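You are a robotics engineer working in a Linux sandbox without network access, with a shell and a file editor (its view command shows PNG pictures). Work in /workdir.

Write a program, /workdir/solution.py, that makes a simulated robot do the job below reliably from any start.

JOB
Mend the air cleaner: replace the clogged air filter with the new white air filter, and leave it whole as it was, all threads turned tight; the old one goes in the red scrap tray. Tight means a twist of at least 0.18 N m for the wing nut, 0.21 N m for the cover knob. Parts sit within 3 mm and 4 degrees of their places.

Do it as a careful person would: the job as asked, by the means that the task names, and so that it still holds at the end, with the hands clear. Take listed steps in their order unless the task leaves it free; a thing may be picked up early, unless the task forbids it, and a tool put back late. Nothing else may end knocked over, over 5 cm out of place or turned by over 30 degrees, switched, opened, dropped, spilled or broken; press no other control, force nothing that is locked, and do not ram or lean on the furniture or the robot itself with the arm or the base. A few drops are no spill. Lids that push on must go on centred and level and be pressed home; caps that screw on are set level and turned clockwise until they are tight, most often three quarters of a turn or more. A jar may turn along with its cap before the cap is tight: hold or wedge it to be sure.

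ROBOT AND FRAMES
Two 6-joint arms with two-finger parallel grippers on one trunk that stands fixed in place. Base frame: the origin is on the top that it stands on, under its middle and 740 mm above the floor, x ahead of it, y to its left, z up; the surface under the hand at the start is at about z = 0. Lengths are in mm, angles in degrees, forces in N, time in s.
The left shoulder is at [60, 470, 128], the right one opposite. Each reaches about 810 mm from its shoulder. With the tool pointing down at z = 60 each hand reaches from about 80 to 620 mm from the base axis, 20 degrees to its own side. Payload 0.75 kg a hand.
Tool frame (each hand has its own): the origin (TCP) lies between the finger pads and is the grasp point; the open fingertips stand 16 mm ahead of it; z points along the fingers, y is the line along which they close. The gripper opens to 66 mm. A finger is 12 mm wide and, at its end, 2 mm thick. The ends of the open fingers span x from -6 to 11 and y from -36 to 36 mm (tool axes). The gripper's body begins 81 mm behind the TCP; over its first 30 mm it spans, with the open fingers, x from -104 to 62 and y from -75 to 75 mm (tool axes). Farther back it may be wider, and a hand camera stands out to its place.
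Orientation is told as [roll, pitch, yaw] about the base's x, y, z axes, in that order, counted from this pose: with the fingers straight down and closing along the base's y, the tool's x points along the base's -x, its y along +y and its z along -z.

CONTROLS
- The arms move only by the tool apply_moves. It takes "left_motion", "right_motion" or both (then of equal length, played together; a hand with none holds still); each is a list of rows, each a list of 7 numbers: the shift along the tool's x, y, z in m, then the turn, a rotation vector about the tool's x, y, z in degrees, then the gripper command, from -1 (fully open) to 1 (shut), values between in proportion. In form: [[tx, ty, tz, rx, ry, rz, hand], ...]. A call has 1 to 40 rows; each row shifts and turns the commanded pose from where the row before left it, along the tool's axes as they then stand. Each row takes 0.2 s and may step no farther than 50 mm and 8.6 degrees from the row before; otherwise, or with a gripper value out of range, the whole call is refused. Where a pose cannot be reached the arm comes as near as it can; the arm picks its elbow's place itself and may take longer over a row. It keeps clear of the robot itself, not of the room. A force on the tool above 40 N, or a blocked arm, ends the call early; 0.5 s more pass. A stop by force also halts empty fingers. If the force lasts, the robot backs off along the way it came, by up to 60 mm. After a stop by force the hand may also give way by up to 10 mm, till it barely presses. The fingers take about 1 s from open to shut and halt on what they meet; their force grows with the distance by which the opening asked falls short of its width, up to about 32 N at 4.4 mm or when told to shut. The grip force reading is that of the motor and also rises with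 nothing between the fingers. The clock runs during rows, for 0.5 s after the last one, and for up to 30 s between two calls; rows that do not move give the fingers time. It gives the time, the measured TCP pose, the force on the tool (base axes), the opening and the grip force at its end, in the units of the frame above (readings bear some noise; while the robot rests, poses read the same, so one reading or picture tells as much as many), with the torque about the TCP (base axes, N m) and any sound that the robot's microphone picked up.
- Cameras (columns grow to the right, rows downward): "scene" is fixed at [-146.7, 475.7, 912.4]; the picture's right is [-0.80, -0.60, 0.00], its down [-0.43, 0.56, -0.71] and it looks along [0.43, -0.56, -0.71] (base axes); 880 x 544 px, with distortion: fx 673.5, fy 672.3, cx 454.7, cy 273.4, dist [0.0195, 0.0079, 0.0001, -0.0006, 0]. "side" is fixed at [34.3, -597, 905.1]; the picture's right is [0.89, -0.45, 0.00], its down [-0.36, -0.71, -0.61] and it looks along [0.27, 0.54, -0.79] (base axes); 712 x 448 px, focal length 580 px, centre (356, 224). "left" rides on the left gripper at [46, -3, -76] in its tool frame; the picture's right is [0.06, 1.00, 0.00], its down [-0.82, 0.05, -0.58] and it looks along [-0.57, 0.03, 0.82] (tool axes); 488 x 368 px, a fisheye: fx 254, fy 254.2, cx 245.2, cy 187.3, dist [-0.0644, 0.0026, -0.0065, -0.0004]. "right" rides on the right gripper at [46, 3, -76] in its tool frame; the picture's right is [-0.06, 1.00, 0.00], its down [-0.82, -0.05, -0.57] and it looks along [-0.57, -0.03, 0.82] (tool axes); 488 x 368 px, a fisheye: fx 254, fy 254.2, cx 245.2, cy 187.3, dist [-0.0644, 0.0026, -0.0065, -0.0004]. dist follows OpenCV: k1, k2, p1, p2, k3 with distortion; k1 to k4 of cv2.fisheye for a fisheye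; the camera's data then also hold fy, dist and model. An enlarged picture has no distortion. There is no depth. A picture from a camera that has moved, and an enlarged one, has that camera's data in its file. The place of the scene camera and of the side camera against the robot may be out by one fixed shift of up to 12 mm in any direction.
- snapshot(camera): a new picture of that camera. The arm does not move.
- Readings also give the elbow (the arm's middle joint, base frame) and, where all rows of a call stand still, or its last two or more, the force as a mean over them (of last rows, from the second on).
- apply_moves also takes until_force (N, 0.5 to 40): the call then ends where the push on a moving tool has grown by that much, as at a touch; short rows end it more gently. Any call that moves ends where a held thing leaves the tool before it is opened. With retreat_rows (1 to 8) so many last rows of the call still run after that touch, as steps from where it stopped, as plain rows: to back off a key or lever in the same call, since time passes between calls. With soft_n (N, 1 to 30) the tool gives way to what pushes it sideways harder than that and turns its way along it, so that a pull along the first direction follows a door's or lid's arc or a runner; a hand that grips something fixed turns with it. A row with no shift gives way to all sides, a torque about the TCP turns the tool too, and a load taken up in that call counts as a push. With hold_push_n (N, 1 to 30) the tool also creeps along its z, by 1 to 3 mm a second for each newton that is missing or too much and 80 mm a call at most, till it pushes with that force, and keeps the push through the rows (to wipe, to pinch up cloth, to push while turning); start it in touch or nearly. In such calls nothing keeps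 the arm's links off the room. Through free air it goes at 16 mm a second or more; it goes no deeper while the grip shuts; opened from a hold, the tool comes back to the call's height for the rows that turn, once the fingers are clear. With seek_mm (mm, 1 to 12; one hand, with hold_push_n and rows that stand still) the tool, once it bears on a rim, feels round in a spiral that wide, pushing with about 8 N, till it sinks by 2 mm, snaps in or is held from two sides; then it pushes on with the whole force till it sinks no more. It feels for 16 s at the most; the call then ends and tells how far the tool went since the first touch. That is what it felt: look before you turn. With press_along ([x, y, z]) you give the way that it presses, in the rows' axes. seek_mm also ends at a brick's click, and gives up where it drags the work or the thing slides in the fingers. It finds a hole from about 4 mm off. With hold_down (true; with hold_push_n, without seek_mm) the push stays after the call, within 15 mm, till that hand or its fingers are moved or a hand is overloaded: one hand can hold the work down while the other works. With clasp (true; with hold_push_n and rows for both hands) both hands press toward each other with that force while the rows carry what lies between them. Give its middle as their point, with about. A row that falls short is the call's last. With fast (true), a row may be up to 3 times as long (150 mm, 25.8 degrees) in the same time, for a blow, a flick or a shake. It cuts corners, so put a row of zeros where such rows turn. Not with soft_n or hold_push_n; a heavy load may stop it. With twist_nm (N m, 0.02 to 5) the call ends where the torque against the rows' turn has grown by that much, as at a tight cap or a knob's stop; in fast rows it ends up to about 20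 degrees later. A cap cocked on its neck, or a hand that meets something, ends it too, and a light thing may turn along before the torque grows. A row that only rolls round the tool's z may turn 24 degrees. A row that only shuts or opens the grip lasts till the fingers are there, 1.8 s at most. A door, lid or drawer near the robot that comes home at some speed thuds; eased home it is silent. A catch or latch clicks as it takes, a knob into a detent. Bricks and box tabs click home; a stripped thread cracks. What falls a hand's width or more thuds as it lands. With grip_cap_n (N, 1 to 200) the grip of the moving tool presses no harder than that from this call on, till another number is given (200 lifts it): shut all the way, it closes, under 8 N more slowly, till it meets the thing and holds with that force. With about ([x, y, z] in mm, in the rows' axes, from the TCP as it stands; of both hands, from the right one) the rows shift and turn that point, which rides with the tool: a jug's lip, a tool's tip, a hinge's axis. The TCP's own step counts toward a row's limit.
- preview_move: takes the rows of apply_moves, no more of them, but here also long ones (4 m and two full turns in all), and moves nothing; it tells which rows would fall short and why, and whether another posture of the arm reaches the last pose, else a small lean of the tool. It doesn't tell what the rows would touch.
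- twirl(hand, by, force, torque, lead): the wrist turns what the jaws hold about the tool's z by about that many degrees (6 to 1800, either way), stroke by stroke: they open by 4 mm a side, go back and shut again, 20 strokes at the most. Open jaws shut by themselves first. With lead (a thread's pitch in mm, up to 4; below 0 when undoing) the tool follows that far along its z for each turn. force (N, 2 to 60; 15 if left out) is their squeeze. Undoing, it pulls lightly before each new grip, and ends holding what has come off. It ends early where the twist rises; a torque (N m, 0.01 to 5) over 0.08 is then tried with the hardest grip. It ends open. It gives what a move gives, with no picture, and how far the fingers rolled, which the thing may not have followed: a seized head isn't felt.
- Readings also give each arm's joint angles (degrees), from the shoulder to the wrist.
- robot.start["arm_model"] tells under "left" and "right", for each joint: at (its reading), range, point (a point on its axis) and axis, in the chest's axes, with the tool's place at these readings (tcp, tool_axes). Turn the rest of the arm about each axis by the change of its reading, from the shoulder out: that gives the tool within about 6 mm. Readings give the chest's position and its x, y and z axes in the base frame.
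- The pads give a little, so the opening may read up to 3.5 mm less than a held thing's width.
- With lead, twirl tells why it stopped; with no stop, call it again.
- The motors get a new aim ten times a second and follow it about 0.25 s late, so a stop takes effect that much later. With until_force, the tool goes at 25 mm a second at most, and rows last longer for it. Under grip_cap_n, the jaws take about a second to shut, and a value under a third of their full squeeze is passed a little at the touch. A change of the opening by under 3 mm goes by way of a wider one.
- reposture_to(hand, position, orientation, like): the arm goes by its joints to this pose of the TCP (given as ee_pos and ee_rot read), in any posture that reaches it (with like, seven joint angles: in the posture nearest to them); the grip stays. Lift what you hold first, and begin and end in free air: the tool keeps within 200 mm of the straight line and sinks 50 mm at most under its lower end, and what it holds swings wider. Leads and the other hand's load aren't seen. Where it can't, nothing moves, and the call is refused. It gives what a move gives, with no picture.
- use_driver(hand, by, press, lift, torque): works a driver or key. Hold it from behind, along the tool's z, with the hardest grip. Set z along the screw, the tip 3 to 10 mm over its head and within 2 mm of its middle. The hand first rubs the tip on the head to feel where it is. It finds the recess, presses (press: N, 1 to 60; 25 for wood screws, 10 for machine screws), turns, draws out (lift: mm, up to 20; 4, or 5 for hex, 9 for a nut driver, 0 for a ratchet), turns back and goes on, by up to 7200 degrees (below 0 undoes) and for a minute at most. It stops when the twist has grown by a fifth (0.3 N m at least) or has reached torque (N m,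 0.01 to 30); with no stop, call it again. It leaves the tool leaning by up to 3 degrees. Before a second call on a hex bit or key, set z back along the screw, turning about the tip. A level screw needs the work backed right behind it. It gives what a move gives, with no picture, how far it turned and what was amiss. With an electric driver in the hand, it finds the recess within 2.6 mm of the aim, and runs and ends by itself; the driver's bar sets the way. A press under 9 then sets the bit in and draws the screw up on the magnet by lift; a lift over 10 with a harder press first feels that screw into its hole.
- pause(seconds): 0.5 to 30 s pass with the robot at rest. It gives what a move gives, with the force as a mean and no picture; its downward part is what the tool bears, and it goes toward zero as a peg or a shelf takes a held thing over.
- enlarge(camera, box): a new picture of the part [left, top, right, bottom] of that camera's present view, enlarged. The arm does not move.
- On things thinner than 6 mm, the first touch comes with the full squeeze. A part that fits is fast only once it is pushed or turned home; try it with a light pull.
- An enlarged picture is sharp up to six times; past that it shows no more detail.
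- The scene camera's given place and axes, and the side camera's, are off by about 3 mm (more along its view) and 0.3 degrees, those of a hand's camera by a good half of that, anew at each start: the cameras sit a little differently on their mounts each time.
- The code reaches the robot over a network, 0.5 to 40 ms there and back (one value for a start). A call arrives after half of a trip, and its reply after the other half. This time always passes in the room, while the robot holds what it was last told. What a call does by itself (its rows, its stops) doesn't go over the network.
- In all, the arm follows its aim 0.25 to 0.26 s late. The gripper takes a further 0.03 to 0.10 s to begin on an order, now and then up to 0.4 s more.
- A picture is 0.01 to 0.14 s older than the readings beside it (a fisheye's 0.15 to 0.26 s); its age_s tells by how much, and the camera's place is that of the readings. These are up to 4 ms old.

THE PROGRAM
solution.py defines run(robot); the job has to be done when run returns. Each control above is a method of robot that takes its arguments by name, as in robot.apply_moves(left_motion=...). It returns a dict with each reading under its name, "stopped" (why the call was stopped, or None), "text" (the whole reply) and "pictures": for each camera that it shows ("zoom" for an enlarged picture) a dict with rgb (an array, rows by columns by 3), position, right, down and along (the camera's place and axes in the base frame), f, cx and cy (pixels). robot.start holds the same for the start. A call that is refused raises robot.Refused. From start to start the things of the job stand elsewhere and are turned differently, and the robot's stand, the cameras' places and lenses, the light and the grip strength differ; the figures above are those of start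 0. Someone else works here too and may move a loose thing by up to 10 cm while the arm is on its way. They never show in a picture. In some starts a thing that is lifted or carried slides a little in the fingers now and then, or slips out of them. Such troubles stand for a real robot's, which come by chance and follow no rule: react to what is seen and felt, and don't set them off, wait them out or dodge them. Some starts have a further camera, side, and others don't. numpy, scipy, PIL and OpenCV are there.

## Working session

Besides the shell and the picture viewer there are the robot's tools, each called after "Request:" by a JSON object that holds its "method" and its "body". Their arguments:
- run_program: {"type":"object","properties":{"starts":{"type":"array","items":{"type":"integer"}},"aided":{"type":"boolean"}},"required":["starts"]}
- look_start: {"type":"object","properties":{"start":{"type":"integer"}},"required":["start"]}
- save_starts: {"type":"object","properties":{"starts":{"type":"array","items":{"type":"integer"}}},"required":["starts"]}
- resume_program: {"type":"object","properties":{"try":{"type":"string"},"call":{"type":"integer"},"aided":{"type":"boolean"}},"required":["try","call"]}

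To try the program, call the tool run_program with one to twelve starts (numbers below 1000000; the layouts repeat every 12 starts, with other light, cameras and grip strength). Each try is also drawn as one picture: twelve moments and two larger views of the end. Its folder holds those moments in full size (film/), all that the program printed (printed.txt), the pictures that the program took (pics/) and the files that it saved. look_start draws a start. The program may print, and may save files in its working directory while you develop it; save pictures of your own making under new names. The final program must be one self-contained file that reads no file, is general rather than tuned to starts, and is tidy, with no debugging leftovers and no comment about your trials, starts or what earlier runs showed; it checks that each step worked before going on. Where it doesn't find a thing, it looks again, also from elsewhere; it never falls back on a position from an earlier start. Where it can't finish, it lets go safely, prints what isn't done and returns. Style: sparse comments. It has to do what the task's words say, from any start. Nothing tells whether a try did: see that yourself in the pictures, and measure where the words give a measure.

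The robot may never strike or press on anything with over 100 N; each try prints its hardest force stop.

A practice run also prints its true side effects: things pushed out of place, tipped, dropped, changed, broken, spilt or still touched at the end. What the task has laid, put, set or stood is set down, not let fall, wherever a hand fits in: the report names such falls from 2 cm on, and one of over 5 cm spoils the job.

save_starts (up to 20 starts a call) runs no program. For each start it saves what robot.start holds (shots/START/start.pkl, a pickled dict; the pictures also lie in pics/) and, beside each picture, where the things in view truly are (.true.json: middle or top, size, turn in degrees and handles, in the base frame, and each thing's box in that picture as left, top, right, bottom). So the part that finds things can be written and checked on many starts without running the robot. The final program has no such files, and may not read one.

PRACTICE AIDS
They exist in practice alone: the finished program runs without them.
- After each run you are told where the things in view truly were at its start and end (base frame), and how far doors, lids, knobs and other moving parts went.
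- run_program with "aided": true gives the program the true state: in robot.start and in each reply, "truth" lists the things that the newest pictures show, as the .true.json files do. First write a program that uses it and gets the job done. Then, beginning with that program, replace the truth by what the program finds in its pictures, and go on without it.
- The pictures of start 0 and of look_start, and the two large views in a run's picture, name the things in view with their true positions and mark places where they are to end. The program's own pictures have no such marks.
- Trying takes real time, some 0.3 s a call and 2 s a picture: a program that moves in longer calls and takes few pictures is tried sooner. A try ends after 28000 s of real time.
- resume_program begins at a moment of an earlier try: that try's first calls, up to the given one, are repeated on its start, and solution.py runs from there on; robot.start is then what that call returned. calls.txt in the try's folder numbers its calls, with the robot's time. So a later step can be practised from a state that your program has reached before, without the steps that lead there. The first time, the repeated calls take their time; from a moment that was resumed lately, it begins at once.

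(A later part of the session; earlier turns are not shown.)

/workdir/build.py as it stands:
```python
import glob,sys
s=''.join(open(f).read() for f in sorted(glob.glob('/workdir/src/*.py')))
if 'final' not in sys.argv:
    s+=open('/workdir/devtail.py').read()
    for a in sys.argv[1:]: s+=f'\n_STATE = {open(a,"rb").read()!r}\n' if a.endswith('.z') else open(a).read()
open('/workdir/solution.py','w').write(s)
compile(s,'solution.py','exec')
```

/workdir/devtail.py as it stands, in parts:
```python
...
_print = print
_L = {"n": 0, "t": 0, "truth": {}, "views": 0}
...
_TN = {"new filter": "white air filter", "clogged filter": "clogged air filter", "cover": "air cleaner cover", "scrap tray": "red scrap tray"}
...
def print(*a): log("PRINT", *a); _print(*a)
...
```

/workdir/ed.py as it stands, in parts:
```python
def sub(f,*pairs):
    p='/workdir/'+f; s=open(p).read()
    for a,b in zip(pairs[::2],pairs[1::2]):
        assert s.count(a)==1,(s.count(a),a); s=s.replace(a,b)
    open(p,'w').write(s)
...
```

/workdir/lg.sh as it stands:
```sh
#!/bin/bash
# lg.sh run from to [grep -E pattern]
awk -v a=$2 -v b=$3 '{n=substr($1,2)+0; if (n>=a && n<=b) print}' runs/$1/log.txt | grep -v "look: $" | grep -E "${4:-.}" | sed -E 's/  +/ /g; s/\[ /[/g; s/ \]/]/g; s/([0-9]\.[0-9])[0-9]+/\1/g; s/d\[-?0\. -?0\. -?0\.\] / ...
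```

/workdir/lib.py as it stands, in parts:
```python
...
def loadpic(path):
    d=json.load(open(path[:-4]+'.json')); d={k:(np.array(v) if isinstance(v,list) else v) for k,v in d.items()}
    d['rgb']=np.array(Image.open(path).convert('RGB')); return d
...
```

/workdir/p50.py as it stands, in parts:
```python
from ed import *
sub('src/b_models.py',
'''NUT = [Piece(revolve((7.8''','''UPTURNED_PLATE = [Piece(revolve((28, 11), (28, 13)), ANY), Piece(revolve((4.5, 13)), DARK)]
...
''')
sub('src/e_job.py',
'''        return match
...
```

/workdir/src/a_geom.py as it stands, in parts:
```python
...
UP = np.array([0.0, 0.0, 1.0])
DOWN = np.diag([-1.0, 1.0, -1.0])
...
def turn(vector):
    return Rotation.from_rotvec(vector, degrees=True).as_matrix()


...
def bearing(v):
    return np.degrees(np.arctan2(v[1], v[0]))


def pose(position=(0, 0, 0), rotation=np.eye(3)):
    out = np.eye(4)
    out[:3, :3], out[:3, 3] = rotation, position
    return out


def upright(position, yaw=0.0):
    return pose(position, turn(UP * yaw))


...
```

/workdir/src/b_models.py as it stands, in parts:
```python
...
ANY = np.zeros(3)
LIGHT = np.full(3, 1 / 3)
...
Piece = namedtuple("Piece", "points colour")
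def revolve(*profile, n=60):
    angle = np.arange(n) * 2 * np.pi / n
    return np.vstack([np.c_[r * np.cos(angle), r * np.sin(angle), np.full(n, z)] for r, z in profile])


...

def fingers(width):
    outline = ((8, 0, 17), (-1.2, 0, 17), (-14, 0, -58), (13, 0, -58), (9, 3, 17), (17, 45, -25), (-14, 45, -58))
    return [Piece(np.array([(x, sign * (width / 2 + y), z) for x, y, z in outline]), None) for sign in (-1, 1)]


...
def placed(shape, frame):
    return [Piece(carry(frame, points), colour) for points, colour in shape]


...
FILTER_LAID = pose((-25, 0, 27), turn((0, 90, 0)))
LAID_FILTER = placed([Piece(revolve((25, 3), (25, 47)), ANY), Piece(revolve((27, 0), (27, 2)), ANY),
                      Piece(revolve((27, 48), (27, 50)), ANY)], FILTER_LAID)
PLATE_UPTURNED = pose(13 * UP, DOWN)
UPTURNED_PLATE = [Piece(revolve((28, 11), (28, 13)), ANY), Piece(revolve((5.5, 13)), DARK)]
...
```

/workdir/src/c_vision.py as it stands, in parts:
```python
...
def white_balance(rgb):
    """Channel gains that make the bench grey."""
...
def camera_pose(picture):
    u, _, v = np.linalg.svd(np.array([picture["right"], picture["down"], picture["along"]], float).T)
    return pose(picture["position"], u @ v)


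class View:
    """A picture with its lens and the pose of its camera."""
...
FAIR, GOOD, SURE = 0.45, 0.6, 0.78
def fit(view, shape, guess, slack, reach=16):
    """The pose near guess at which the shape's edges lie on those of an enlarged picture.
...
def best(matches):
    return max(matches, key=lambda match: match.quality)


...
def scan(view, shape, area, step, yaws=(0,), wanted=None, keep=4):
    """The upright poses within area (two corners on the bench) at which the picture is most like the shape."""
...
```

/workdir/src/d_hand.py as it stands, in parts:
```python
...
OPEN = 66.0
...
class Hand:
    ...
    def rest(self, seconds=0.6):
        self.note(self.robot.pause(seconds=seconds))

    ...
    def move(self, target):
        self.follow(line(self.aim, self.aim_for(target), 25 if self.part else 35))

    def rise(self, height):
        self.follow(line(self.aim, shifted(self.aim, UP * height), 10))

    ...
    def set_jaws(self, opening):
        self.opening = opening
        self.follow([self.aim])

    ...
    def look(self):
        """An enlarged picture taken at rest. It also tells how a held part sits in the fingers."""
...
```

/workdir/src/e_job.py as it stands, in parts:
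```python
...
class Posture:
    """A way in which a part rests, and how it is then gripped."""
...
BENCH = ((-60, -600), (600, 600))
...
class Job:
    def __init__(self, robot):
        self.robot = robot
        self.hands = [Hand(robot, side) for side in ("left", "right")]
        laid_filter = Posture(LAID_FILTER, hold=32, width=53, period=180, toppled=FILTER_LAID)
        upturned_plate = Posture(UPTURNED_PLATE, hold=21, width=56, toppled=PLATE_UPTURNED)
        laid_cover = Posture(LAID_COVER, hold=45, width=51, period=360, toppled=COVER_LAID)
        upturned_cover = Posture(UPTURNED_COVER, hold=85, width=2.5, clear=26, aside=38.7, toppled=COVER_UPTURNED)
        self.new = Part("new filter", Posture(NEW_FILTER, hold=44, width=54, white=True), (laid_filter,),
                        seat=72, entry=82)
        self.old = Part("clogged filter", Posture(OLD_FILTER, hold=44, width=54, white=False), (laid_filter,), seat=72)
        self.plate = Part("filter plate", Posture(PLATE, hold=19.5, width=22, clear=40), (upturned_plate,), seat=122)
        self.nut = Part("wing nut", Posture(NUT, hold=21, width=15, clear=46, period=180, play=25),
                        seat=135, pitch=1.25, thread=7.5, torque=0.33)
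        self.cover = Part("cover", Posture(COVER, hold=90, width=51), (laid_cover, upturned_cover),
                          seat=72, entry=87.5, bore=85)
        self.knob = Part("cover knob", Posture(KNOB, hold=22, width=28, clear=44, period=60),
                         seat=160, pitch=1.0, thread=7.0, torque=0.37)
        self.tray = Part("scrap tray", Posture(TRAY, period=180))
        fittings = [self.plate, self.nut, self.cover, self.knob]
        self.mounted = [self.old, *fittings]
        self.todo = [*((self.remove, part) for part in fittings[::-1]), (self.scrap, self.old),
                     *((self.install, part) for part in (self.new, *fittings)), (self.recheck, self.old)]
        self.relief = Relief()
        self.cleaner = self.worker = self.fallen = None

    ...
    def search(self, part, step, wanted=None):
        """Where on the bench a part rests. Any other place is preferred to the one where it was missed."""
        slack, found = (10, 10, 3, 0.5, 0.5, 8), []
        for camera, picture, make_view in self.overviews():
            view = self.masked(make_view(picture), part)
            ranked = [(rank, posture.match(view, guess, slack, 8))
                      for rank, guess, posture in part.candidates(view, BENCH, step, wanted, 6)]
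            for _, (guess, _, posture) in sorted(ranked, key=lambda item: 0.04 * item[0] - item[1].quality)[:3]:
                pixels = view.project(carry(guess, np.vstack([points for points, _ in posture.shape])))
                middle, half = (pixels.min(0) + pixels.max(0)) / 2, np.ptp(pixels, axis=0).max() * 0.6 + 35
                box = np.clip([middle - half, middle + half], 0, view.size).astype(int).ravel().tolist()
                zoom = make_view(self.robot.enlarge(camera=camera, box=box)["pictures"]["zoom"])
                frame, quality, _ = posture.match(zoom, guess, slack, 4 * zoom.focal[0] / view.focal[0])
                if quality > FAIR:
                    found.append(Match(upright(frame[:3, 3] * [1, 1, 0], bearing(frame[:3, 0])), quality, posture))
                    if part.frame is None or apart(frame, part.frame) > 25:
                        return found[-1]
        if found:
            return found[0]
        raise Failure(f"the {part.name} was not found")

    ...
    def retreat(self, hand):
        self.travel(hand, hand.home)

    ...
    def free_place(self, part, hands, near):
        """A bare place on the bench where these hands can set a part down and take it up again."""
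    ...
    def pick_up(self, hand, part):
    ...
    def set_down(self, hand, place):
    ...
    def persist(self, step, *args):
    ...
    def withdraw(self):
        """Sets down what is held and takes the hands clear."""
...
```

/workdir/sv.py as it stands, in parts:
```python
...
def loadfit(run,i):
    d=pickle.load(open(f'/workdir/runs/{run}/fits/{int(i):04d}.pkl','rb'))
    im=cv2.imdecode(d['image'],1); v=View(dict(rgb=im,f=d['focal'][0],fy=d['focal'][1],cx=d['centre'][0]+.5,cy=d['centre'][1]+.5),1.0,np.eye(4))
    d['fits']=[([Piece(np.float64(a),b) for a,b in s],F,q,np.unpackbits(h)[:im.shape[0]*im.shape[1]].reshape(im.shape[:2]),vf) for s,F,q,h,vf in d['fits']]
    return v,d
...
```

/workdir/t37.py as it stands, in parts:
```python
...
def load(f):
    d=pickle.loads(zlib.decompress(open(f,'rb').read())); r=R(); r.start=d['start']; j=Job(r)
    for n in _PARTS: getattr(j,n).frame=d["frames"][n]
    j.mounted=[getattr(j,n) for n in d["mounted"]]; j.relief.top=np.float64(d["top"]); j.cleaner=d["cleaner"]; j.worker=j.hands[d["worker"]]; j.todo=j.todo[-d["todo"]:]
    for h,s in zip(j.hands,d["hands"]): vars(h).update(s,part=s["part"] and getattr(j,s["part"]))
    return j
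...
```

View /workdir/pics/m.png

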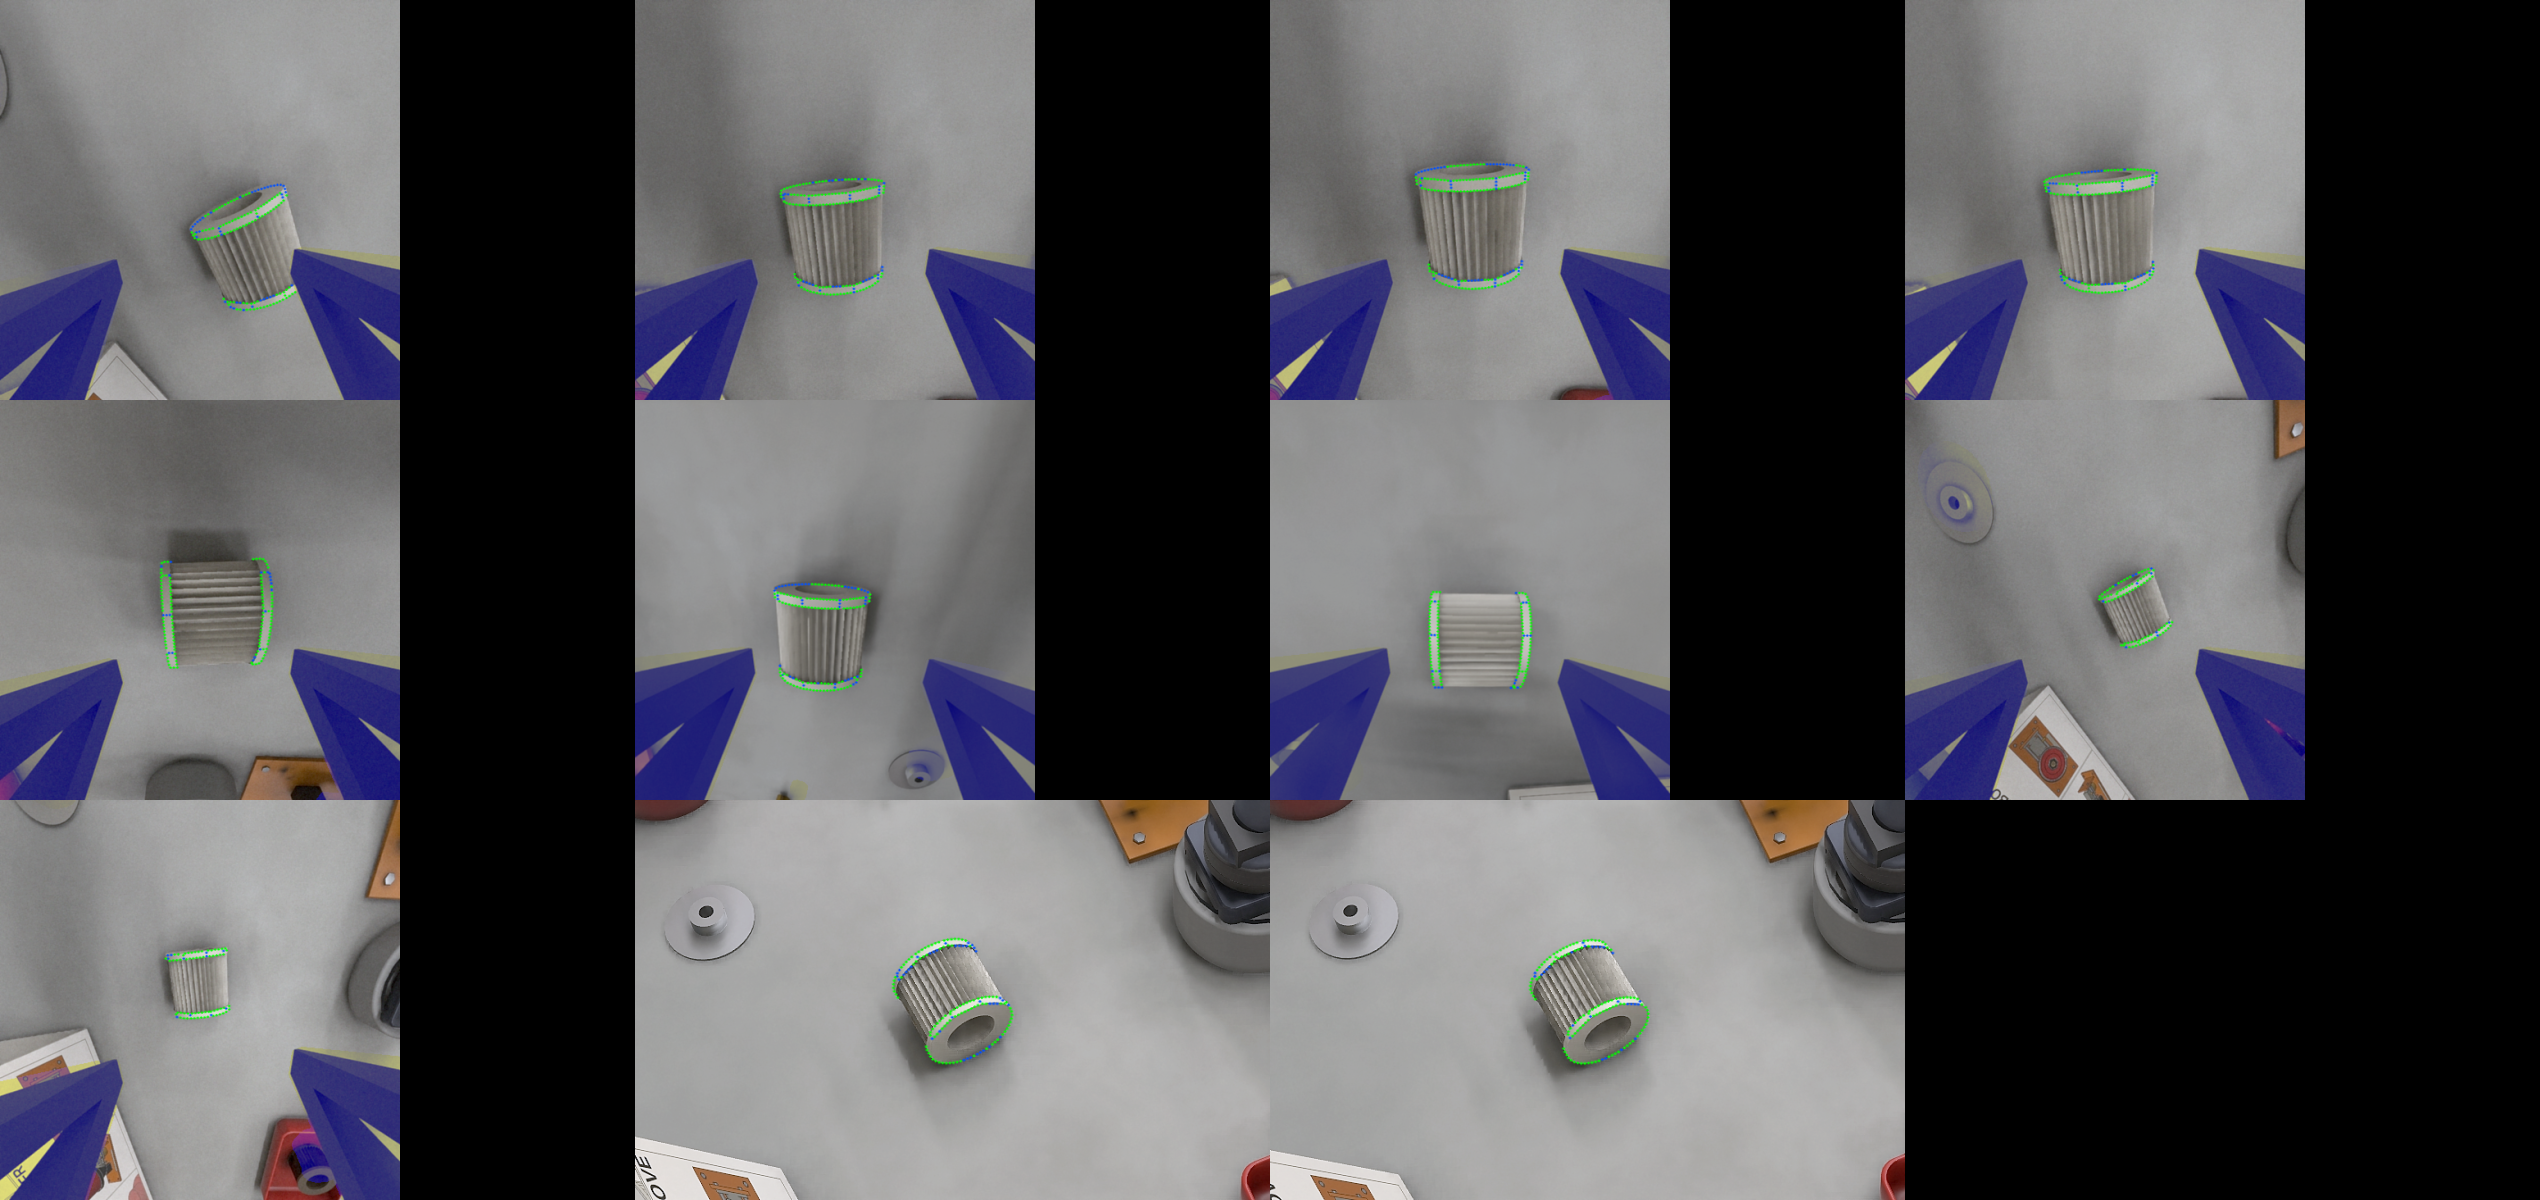

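```bash
cd /workdir && ls runs/036_start158/pics | grep -E "scene|side" | grep png | head -20; ./lg.sh 036_start158 400 600 "search|spot|sight|find|PRINT" | head -50; cat t37.py | head -30; cat lib.py | head -20
```

```text
483_scene.png
495_scene.png
499_side.png
542_scene.png
546_side.png
563_scene.png
567_side.png
[401 0] > sight right new filter
[410 570] spot: new filter [207.5 -71.2 2.3] tilt [-1.1 -3.3] yaw -0.1 q99 TRUE [200.0,-84.0] foot 0.0 yaw 0.0 tilt 0
[432 613] > sight right new filter
[438 622] spot: new filter POSTURE1 [219.3 25.2 4.1] tilt [-3.6 1.1] yaw 164.2 q38 (best of 8) TRUE [200.0,9.0] foot -3.0 yaw 8.0 tilt 90
[441 625] spot: new filter POSTURE1 [214.6 28.9 -2.7] tilt [-6.1 -0.1] yaw 5.6 q60 (best of 9) TRUE [200.0,9.0] foot -3.0 yaw 8.0 tilt 90
[443 630] > find new filter
[449 630] search: new filter POSTURE1 [204.7 12.9 -0.] tilt [0. 0.] yaw 95.9 q54 449
[456 659] spot: new filter POSTURE1 [207.6 21.5 -3.1] tilt [1.0 -4.9] yaw 97.5 q65 (best of 9) TRUE [200.0,9.0] foot -3.0 yaw 8.0 tilt 90
[456 659] > sight right new filter
[459 661] spot: new filter POSTURE1 [209.3 23.3 -2.9] tilt [0.2 -1.6] yaw 97.1 q60 (best of 9) TRUE [200.0,9.0] foot -3.0 yaw 8.0 tilt 90
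[470 678] PRINT Trying again: the fingers missed the new filter
[470 678] > sight right new filter
[473 680] spot: new filter POSTURE1 [206.7 28.3 -4.0] tilt [2.2 0.5] yaw 11.1 q49 (best of 5) TRUE [204.0,9.0] foot -5.0 yaw 8.0 tilt 90
[476 683] spot: new filter POSTURE1 [210.0 24.6 -0.7] tilt [3.4 0.9] yaw 10.5 q64 (best of 5) TRUE [204.0,9.0] foot -5.0 yaw 8.0 tilt 90
[482 690] spot: new filter POSTURE1 [205.8 22.8 -6.2] tilt [1.0 -3.0] yaw 98.4 q59 (best of 5) TRUE [204.0,9.0] foot -5.0 yaw 8.0 tilt 90
[485 693] spot: new filter POSTURE1 [205.8 21.4 -4.5] tilt [0.6 -0.4] yaw 155.0 q40 (best of 5) TRUE [204.0,9.0] foot -5.0 yaw 8.0 tilt 90
[488 700] > find new filter
[495 700] search: new filter POSTURE1 [354.9 177.9 0.] tilt [0. 0.] yaw 10.5 q49 495
[495 700] PRINT Trying again: the new filter is out of the right hand's reach
[495 700] > sight left new filter
[502 724] spot: new filter POSTURE1 [368.0 133.4 -6.2] tilt [1.7 -0.3] yaw 168.6 q32 (best of 5) TRUE [204.0,9.0] foot -5.0 yaw 8.0 tilt 90
[505 726] spot: new filter POSTURE1 [362.6 96.5 -6.3] tilt [3.4 1.0] yaw 13.1 q41 (best of 5) TRUE [204.0,9.0] foot -5.0 yaw 8.0 tilt 90
[509 734] > find new filter
[515 734] search: new filter POSTURE1 [207.7 11.4 -0.] tilt [0. 0.] yaw 95.8 q52 515
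[520 749] spot: new filter POSTURE1 [203.3 -1.4 0.5] tilt [2.9 0.1] yaw 3.8 q46 (best of 5) TRUE [204.0,9.0] foot -5.0 yaw 8.0 tilt 90
[523 752] spot: new filter POSTURE1 [197.1 -1.9 -4.7] tilt [5.9 0.2] yaw 3.4 q66 (best of 5) TRUE [204.0,9.0] foot -5.0 yaw 8.0 tilt 90
[529 759] spot: new filter POSTURE1 [200.1 0.5 -0.3] tilt [-0.3 3.5] yaw 95.9 q64 (best of 5) TRUE [204.0,9.0] foot -5.0 yaw 8.0 tilt 90
[573 843] > sight left new filter
[584 860] spot: new filter [232.3 35.0 -0.8] tilt [-1.0 0.7] yaw 1.2 q88 (best of 5) TRUE [233.0,40.0] foot 0.0 yaw -154.0 tilt 0
from dv import *
import zlib
class R: pass
_PARTS=("new","old","plate","nut","cover","knob","tray")
def load(f):
    d=pickle.loads(zlib.decompress(open(f,'rb').read())); r=R(); r.start=d['start']; j=Job(r)
    for n in _PARTS: getattr(j,n).frame=d["frames"][n]
    j.mounted=[getattr(j,n) for n in d["mounted"]]; j.relief.top=np.float64(d["top"]); j.cleaner=d["cleaner"]; j.worker=j.hands[d["worker"]]; j.todo=j.todo[-d["todo"]:]
    for h,s in zip(j.hands,d["hands"]): vars(h).update(s,part=s["part"] and getattr(j,s["part"]))
    return j
if __name__=='__main__':
    j=load('runs/025_start140/states/0500.z')
    H=j.heights(0)
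    print('     ',' '.join(f'{y:4d}' for y in range(-160,60,10)))
    for x in range(150,400,10): print(f'{x:4d} ',' '.join(f'{H(np.array([x,y,0.])):4.0f}' for y in range(-160,60,10)))
import numpy as np, pickle
from scipy.spatial.transform import Rotation as Rot
np.set_printoptions(precision=2,suppress=True,linewidth=160)
DOWN=np.diag([-1.,1,-1])
def rpy2R(r): return Rot.from_euler('xyz',r,degrees=True).as_matrix()@DOWN
def R2rpy(R): return Rot.from_matrix(R@DOWN).as_euler('xyz',degrees=True)
def yawR(y): return rpy2R([0,0,y])
class Arm:
    def __init__(s,robot,side,cmd=None):
        s.r=robot; s.side=side; s.upd(robot.start); s.cp=s.p.copy(); s.cR=s.R.copy(); s.g=-1
    def upd(s,rep):
        s.rep=rep; k=s.side
        s.p=np.array(rep[k+'_ee_pos'],float); s.R=rpy2R(rep[k+'_ee_rot']); s.F=np.array(rep[k+'_force']); s.w=rep[k+'_gripper_width']; s.q=np.array(rep[k+'_joint angles'])
    def show(s,tag=''):
        r=s.rep;k=s.side
        print(tag,'t',r['t'],'p',s.p,'rpy',R2rpy(s.R),'cmd-p',s.cp-s.p,'F',s.F,'T',r[k+'_ft_torque'],'w',s.w,r[k+'_grasp_force'],'q',s.q,r['stopped'])
    def rows(s,p,R,g=None,step=30,ang=7,n=None):
        g=s.g if g is None else g
        rv=Rot.from_matrix(s.cR.T@R).as_rotvec(degrees=True)
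        n=n or int(max(1,np.ceil(np.linalg.norm(p-s.cp)/step),np.ceil(np.linalg.norm(rv)/ang)))
```

```bash
cd /workdir && ls runs/036_start158/pics | tr '\n' ' ' | cut -c1-1500; ls runs/035_start158/pics | grep -E "scene|side" | tr '\n' ' '; grep -n "def loadpic" -A8 lib.py; ./lg.sh 031_start160 0 900 "clogged" | head
```

```text
451_zoom.json 451_zoom.png 460_zoom.json 460_zoom.png 483_scene.json 483_scene.png 489_zoom.json 489_zoom.png 492_zoom.json 492_zoom.png 495_scene.json 495_scene.png 496_zoom.json 496_zoom.png 497_zoom.json 497_zoom.png 498_zoom.json 498_zoom.png 499_side.json 499_side.png 500_zoom.json 500_zoom.png 507_zoom.json 507_zoom.png 510_zoom.json 510_zoom.png 525_zoom.json 525_zoom.png 528_zoom.json 528_zoom.png 534_zoom.json 534_zoom.png 537_zoom.json 537_zoom.png 542_scene.json 542_scene.png 543_zoom.json 543_zoom.png 544_zoom.json 544_zoom.png 545_zoom.json 545_zoom.png 546_side.json 546_side.png 547_zoom.json 547_zoom.png 548_zoom.json 548_zoom.png 555_zoom.json 555_zoom.png 558_zoom.json 558_zoom.png 563_scene.json 563_scene.png 564_zoom.json 564_zoom.png 565_zoom.json 565_zoom.png 566_zoom.json 566_zoom.png 567_side.json 567_side.png 568_zoom.json 568_zoom.png 573_zoom.json 573_zoom.png 576_zoom.json 576_zoom.png 582_zoom.json 582_zoom.png 600_zoom.json 600_zoom.png 604_zoom.json 604_zoom.png 607_zoom.json 607_zoom.png 622_zoom.json 622_zoom.png 640_zoom.json 640_zoom.png 659_zoom.json 659_zoom.png 675_zoom.json 675_zoom.png 686_zoom.json 686_zoom.png 689_zoom.json 689_zoom.png 
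481_scene.json 481_scene.png 492_scene.json 492_scene.png 496_side.json 496_side.png 34:def loadpic(path):
35-    d=json.load(open(path[:-4]+'.json')); d={k:(np.array(v) if isinstance(v,list) else v) for k,v in d.items()}
36-    d['rgb']=np.array(Image.open(path).convert('RGB')); return d
37-class Cam:
38-    def __init__(s,pic):
39-        s.rgb=pic['rgb']; s.p=np.array(pic['position'],float)
40-        R=np.array([pic['right'],pic['down'],pic['along']],float).T
41-        u,_,v=np.linalg.svd(R); s.R=u@v
42-        s.f=pic['f'];s.fy=pic.get('fy',s.f);s.cx=pic['cx'];s.cy=pic['cy'];s.model=pic.get('model');s.dist=np.array(pic.get('dist',[0]*5),float)
[312 422] > scrap clogged filter
[312 422] > take_off clogged filter
[318 428] inspect: clogged filter [0.6 0.0 72.8] tilt [-0.1 -0.2] yaw -1.3 q94 
[326 440] > fetch left clogged filter
[339 460] > pick_up left clogged filter
[339 460] > sight left clogged filter
[349 476] spot: clogged filter [160.9 -43.3 -2.6] tilt [-2.1 1.8] yaw -0.0 q99 (best of 5) 
[383 521] > sight left clogged filter
[389 526] spot: clogged filter [287.0 95.2 2.4] tilt [-3.0 -0.2] yaw -59.6 q97 
[799 1092] > sight left clogged filter
```

```bash
cd /workdir && python3 sv.py h460 c3 031_start160 318 349 389 && cp pics/m.png pics/m1.png
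cat > t51.py <<'E'
from sv import *
def band(x0,x1,a0,a1,r=27):
    a=np.radians(np.linspace(a0,a1,4))
    return np.array([(x,r*np.sin(t),27+r*np.cos(t)) for x in (x0,x1) for t in a])
T=FILTER_LAID
def model(th,arcs,sil,col=LIGHT):
    sh=[]
    if sil: sh+=placed([Piece(revolve((27,0),(27,th)),ANY),Piece(revolve((27,50-th),(27,50)),ANY)],T)
    sh+=placed([Piece(revolve((25.5,th),(25.5,50-th)),ANY if sil==2 else None)],T)
    for s in (-1,1):
        for a0,a1 in zip(arcs,arcs[1:]): sh.append(Piece(band(s*25,s*(25-th),a0,a1),col))
    return sh
for f in ('036_start158/pics/495_scene','036_start158/pics/499_side','035_start158/pics/492_scene','035_start158/pics/496_side'):
    p=loadpic('runs/'+f+'.png'); v=View(p,white_balance(p['rgb']),camera_pose(p))
    for sil in (0,1,2):
        sh=model(3.7,(-60,-20,20,60),sil); t=time.time()
        gs=scan(v,sh,BENCH,3.4,range(0,180,15),None,6)
        ms=[fit(v,sh,g,(10,10,3,.5,.5,8),8) for g in gs]
        print(f,sil,f'{time.time()-t:.0f}s',' '.join(f'({m.frame[0,3]:.0f},{m.frame[1,3]:.0f}) {bearing(m.frame[:3,0]):.0f} q{m.quality:.2f};' for m in ms))
E
time python3 t51.py
```

```text
036_start158/pics/495_scene 0 13s (205,23) 99 q0.92; (291,358) 164 q0.44; (388,81) 117 q0.25; (273,450) 166 q0.32; (36,-26) 150 q0.50; (381,573) 137 q0.38;
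036_start158/pics/495_scene 1 14s (206,23) 98 q0.88; (-20,-183) 0 q0.45; (291,358) 164 q0.44; (391,82) 118 q0.41; (35,-27) 151 q0.63; (273,450) 166 q0.32;
036_start158/pics/495_scene 2 17s (206,23) 99 q0.86; (319,228) 161 q0.39; (-13,-187) 9 q0.41; (206,24) 100 q0.85; (-19,-167) -3 q0.46; (343,113) 139 q0.32;
036_start158/pics/499_side 0 9s (206,10) 96 q0.97; (321,292) 97 q0.58; (207,11) 98 q0.95; (361,97) 51 q0.56; (369,96) 19 q0.57; (332,293) 86 q0.55;
036_start158/pics/499_side 1 11s (206,10) 96 q0.95; (321,292) 97 q0.58; (207,11) 98 q0.93; (394,149) 29 q0.42; (369,96) 20 q0.56; (361,97) 50 q0.49;
036_start158/pics/499_side 2 12s (326,264) 30 q0.38; (310,295) 108 q0.67; (311,294) 105 q0.68; (206,10) 97 q0.83; (206,10) 96 q0.85; (333,265) 5 q0.43;
035_start158/pics/492_scene 0 12s (401,-382) 129 q0.41; (404,-385) 75 q0.39; (389,80) 119 q0.41; (291,357) 164 q0.46; (273,450) 166 q0.28; (36,-26) 150 q0.54;
035_start158/pics/492_scene 1 14s (406,-388) 82 q0.24; (401,-382) 129 q0.33; (-21,-182) -1 q0.53; (291,357) 164 q0.46; (393,83) 114 q0.27; (36,-26) 149 q0.55;
035_start158/pics/492_scene 2 16s (406,-391) 77 q0.38; (409,-378) 124 q0.29; (320,226) 159 q0.38; (-19,-167) -2 q0.62; (-20,-187) -0 q0.44; (379,569) 137 q0.32;
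035_start158/pics/496_side 0 9s (321,291) 94 q0.55; (361,97) 51 q0.53; (339,294) 98 q0.82; (368,97) 22 q0.50; (348,272) 57 q0.56; (9,-218) 91 q0.31;
035_start158/pics/496_side 1 11s (321,291) 94 q0.55; (394,149) 29 q0.39; (368,97) 22 q0.53; (361,97) 51 q0.55; (339,294) 98 q0.82; (348,272) 57 q0.56;
035_start158/pics/496_side 2 11s (327,264) 28 q0.35; (308,290) 118 q0.54; (309,293) 97 q0.71; (333,263) 5 q0.44; (363,96) 48 q0.40; (324,274) 165 q0.26;
real	2m29.309s
user	2m28.380s
sys	0m0.113s
```

View /workdir/pics/m1.png

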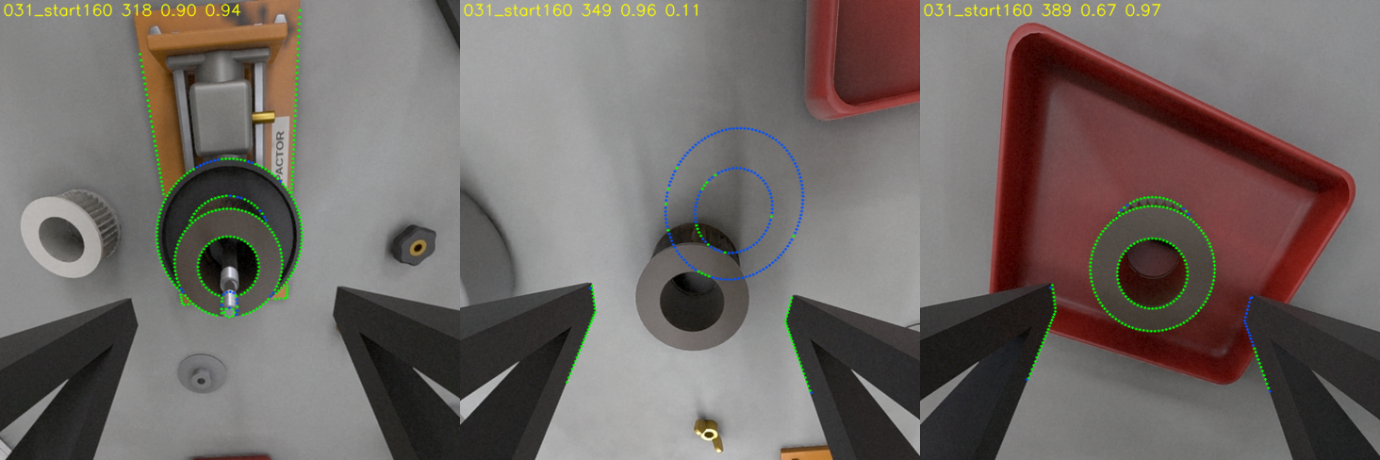

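```bash
cd /workdir && cat ed.py && python3 - <<'E'
from ed import *
sub('src/b_models.py','''LAID_FILTER = placed([Piece(revolve((25, 3), (25, 47)), ANY), Piece(revolve((27, 0), (27, 2)), ANY),
                      Piece(revolve((27, 48), (27, 50)), ANY)], FILTER_LAID)
''','''LAID_OLD_FILTER, LAID_NEW_FILTER = (placed(capped(colour), FILTER_LAID) for colour in (ANY, LIGHT))
''','''def fingers(width):
''','''def capped(colour):
    """A filter that is known by one side of its end caps."""
    rims = [revolve((27, z), (27, z + 3.7), n=54).reshape(2, -1, 3) for z in (0, 46.3)]
    arcs = [Piece(rim[:, first:first + 7].reshape(-1, 3), colour) for rim in rims for first in (18, 24, 30)]
    return [Piece(revolve((27, 0), (27, 50)), None), *arcs]


def fingers(width):
''')
sub('src/e_job.py','''        laid_filter = Posture(LAID_FILTER, hold=32, width=53, period=180, toppled=FILTER_LAID)
''','''        laid_new = Posture(LAID_NEW_FILTER, hold=32, width=53, period=180, toppled=FILTER_LAID)
        laid_old = replace(laid_new, shape=LAID_OLD_FILTER)
''','white=True), (laid_filter,),','white=True), (laid_new,),','white=False), (laid_filter,), seat','white=False), (laid_old,), seat',
'''                if quality > FAIR:
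                    found''','''                if quality > (FAIR if posture is part.upright else GOOD):
                    found''')
E
cat > t52.py <<'E'
from sv import *
ims=[]
for sh in (LAID_NEW_FILTER,LAID_OLD_FILTER):
  out=[]
  for i in (438,456,459,473,482,520,529,441,476,449,515,495,502,505):
    v,d=loadfit('036_start158',i); s,F,q,h,vf=d['fits'][0]; v.hidden=h; v.frame=vf
    area=np.array([[170,-25],[250,55]]) if i not in (495,502,505) else np.array([[320,90],[400,200]])
    gs=scan(v,sh,area,3,range(0,180,15))
    ms=[fit(v,sh,g,(8,8,4,2,2,10)) for g in gs]; m=best(ms)
    out.append(f'{m.quality:.2f}/{bearing(m.frame[:3,0]):.0f}/{m.frame[2,3]:.0f}')
  print(*out)
E
python3 t52.py
```

```text
def sub(f,*pairs):
    p='/workdir/'+f; s=open(p).read()
    for a,b in zip(pairs[::2],pairs[1::2]):
        assert s.count(a)==1,(s.count(a),a); s=s.replace(a,b)
    open(p,'w').write(s)
def between(f,a,b,new):
    p='/workdir/'+f; s=open(p).read(); i=s.index(a); j=s.index(b,i+1) if b else len(s); open(p,'w').write(s[:i]+new+s[j:])Traceback (most recent call last):
  File "/workdir/t52.py", line 9, in <module>
    ms=[fit(v,sh,g,(8,8,4,2,2,10)) for g in gs]; m=best(ms)
                                                   ~~~~^^^^
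  File "<string>", line 348, in best
ValueError: max() iterable argument is empty
```

```bash
cd /workdir && sed -i 's/ms=\[fit(v,sh,g,(8,8,4,2,2,10)) for g in gs\]/ms=[fit(v,sh,g,(8,8,4,2,2,10)) for g in [F,*gs]]/' t52.py && python3 t52.py
```

```text
0.83/97/4 0.84/97/4 0.82/97/5 0.85/98/3 0.86/98/4 0.82/96/-2 0.88/96/-1 0.90/99/4 0.87/99/4 0.87/97/-2 0.85/98/-5 0.41/7/-1 0.14/4/-1 0.39/43/-4
0.65/95/-4 0.85/97/3 0.80/97/4 0.62/98/-20 0.81/98/4 0.85/96/-1 0.88/96/-1 0.91/98/4 0.64/96/4 0.89/98/-0 0.89/98/-5 0.52/33/-3 0.28/7/7 0.51/20/-8
```

```bash
cd /workdir && cat > x14.py <<'E'
def lay(j, h, part, spot, z=110, lean=90):
    j.pick_up(h, part); j.retreat(h); side = np.sign(h.shoulder[1])
    R = turn((-lean * side, 0, 0)) @ DOWN @ turn(90 * side * UP)
    h.move(pose((*spot, 330), R)); h.move(pose((*spot, z), R))
    h.part = None; h.set_jaws(OPEN); h.rest(3); h.rise(220); j.retreat(h)
    j.robot.snapshot(camera="scene"); t = _L["truth"][_TN.get(part.name, part.name)]; _print("LAID", part.name, t["centre"], t["tilt"], _L["n"])
    j.fallen = h, part; part.frame = upright((*spot, 100))
def experiment(robot):
    j = Job(robot); h = j.worker
    for part in (j.new, j.plate, j.cover):
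        try:
            spot = j.free_place(j.cover, j.hands, np.array([230., 0, 0]))
            lay(j, h, part, spot[:2])
            j.persist(j.fetch, h, part)
            h.look()
            j.set_down(h, j.free_place(part, [h], j.cleaner[:3, 3]))
            j.retreat(h); j.robot.snapshot(camera="scene"); t = _L["truth"][_TN.get(part.name, part.name)]; _print("DONE", part.name, t["centre"], t["tilt"], _L["n"])
        except (Failure, Mishap) as f:
            _print("FAILED", part.name, f); j.fallen = None; j.withdraw()
    j.withdraw()
E
python3 build.py runs/031_start158/states/0401.z x14.py
```

```text
(no output)
```

Request:
{"method": "resume_program", "body": {"try": "031_start158", "call": 401, "aided": true}}

```text
start 158: the program ran to its end; ended at 1184 s after 381 calls; force stops 0; side effects: none; picture: runs/037_start158/film.png
truly, at the start (base frame, mm): white air filter middle [200.0, -84.0, 25.0], turned 0.0 degrees; air cleaner cover middle [10.0, -130.0, 116.0], turned -90.0 degrees; cover knob middle [10.0, -130.0, 170.0], turned -90.0 degrees; red scrap tray top [30.0, 250.0, 4.0], turned -90.0 degrees; leaflet middle [380.0, 286.0, 133.0], turned -80.0 degrees; beige paver middle [270.0, -380.0, 12.0], turned -82.0 degrees
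truly, at the end (base frame, mm): white air filter middle [203.0, -270.0, 25.0], turned -28.0 degrees; filter plate middle [322.0, -119.0, 7.0], turned 93.0 degrees; air cleaner cover middle [321.0, -243.0, 44.0], turned -24.0 degrees; wing nut middle [191.0, -196.0, 9.0], turned 106.0 degrees; cover knob middle [135.0, -245.0, 11.0], turned -73.0 degrees; clogged air filter middle [32.0, 247.0, 29.0], turned 122.0 degrees; red scrap tray top [30.0, 250.0, 4.0], turned -90.0 degrees; leaflet middle [385.0, 289.0, 133.0], turned -79.0 degrees; beige paver middle [270.0, -380.0, 12.0], turned -82.0 degrees
LAID new filter [189.0, 60.0, 27.0] 90 431
DONE new filter [203.0, -270.0, 25.0] 180 532
LAID filter plate [216.0, 47.0, 7.0] 180 559
DONE filter plate [322.0, -119.0, 7.0] 0 660
LAID cover [188.0, 23.0, 44.0] 180 684
DONE cover [321.0, -243.0, 44.0] 0 780
calls 782 t 1184.0 cpu 16
```

View /workdir/runs/037_start158/film.png

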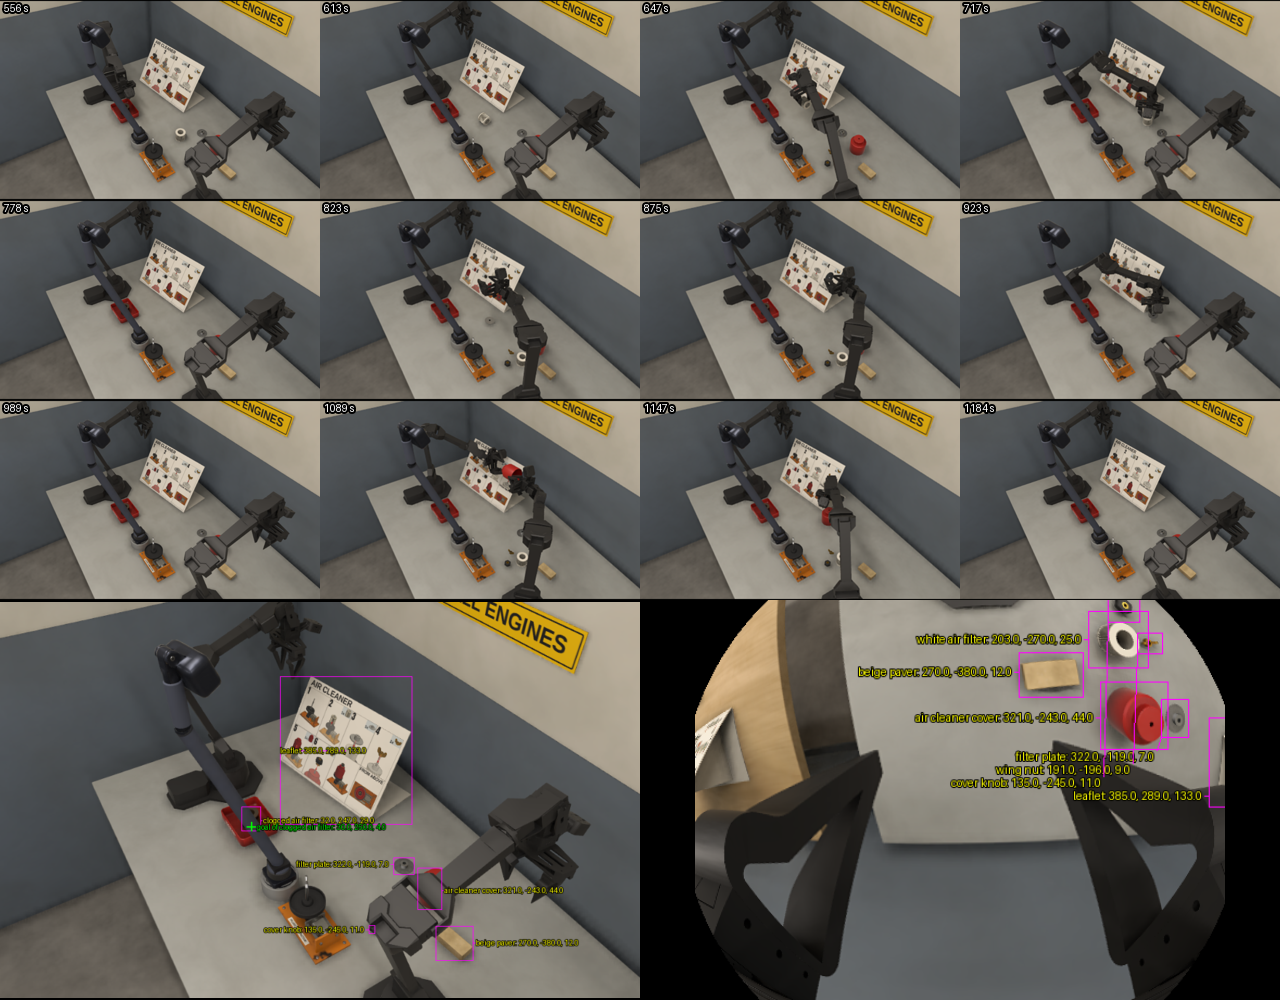

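```bash
cd /workdir && python3 - <<'E'
import pickle,glob
last=None
for f in sorted(glob.glob('runs/037_start158/fits/*.pkl')):
    d=pickle.load(open(f,'rb')); t=d['truth'].get('leaflet')
    c=t and (t['centre'],t['yaw'])
    if c!=last: print(f,c, t and t.get('size')); last=c
E
./lg.sh 037_start158 400 800 "search|spot|PRINT|turn_over|find|free_pl" | head -70
```

```text
runs/037_start158/fits/0410.pkl ([380.0, 286.0, 133.0], -80.0) [420.0, 193.0, 265.0]
runs/037_start158/fits/0735.pkl ([385.0, 289.0, 133.0], -79.0) [420.0, 193.0, 265.0]
[401 0] free_place: [220. 60. 0.]
[410 570] spot: new filter [207.4 -71.0 2.5] tilt [-1.1 -3.3] yaw 1.2 q100 TRUE [200.0,-84.0] foot 0.0 yaw 0.0 tilt 0
[437 623] spot: new filter POSTURE1 [198.5 72.1 4.0] tilt [0.6 -2.1] yaw 97.4 q89 (best of 9) TRUE [189.0,60.0] foot -9.0 yaw 7.0 tilt 90
[444 629] spot: new filter POSTURE1 [199.2 71.6 4.8] tilt [-1.8 -2.] yaw 97.6 q85 (best of 9) TRUE [189.0,60.0] foot -9.0 yaw 7.0 tilt 90
[444 629] > turn_over right new filter
[476 686] free_place: [300. -20. 0.]
[504 736] spot: new filter [310.3 0.9 4.5] tilt [-1.3 -3.2] yaw 0.3 q98 (best of 4) TRUE [300.0,-13.0] foot 0.0 yaw -148.0 tilt 180
[513 748] free_place: [210. -260. 0.]
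[532 778] free_place: [220. 60. 0.]
[539 789] spot: filter plate [330.7 -107.2 1.1] tilt [-1.9 -3.5] yaw -150.0 q90 TRUE [321.0,-120.0] foot 0.0 yaw 123.0 tilt 0
[565 841] spot: filter plate POSTURE1 [225.4 57.5 3.8] tilt [-1.2 -2.6] yaw 2.1 q99 (best of 9) TRUE [216.0,47.0] foot 0.0 yaw 145.0 tilt 180
[576 852] spot: filter plate POSTURE1 [225.9 58.0 4.1] tilt [-1.3 -3.5] yaw 4.0 q95 (best of 8) TRUE [216.0,47.0] foot 0.0 yaw 145.0 tilt 180
[576 852] > turn_over right filter plate
[603 900] free_place: [330. -20. 0.]
[633 954] spot: filter plate [341.8 -2.5 3.4] tilt [-1.3 -3.6] yaw 1.5 q94 (best of 3) TRUE [332.0,-15.0] foot 0.0 yaw -118.0 tilt 0
[641 963] free_place: [330. -110. 0.]
[660 989] free_place: [220. 60. 0.]
[664 994] spot: cover [333.9 -226.8 -1.4] tilt [-3.0 -4.8] yaw -44.1 q95 TRUE [320.0,-248.0] foot 0.0 yaw -136.0 tilt 0
[689 1041] spot: cover POSTURE2 [198.6 36.2 0.3] tilt [-0.7 -2.8] yaw 0.8 q90 (best of 7) TRUE [188.0,23.0] foot 0.0 yaw 109.0 tilt 180
[694 1045] spot: cover POSTURE2 [196.6 35.9 2.1] tilt [-0.4 -2.5] yaw 2.1 q85 (best of 7) TRUE [188.0,23.0] foot 0.0 yaw 109.0 tilt 180
[697 1048] spot: cover POSTURE2 [196.9 36.0 2.3] tilt [-0.5 -2.5] yaw 8.2 q88 (best of 7) TRUE [188.0,23.0] foot 0.0 yaw 109.0 tilt 180
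[697 1048] > turn_over right cover
[723 1094] free_place: [310. -10. 0.]
[750 1141] spot: cover [321.9 12.4 2.9] tilt [-1.5 -3.9] yaw 2.8 q90 (best of 2) TRUE [311.0,-4.0] foot 0.0 yaw 143.0 tilt 0
[763 1159] free_place: [330. -230. 0.]
```

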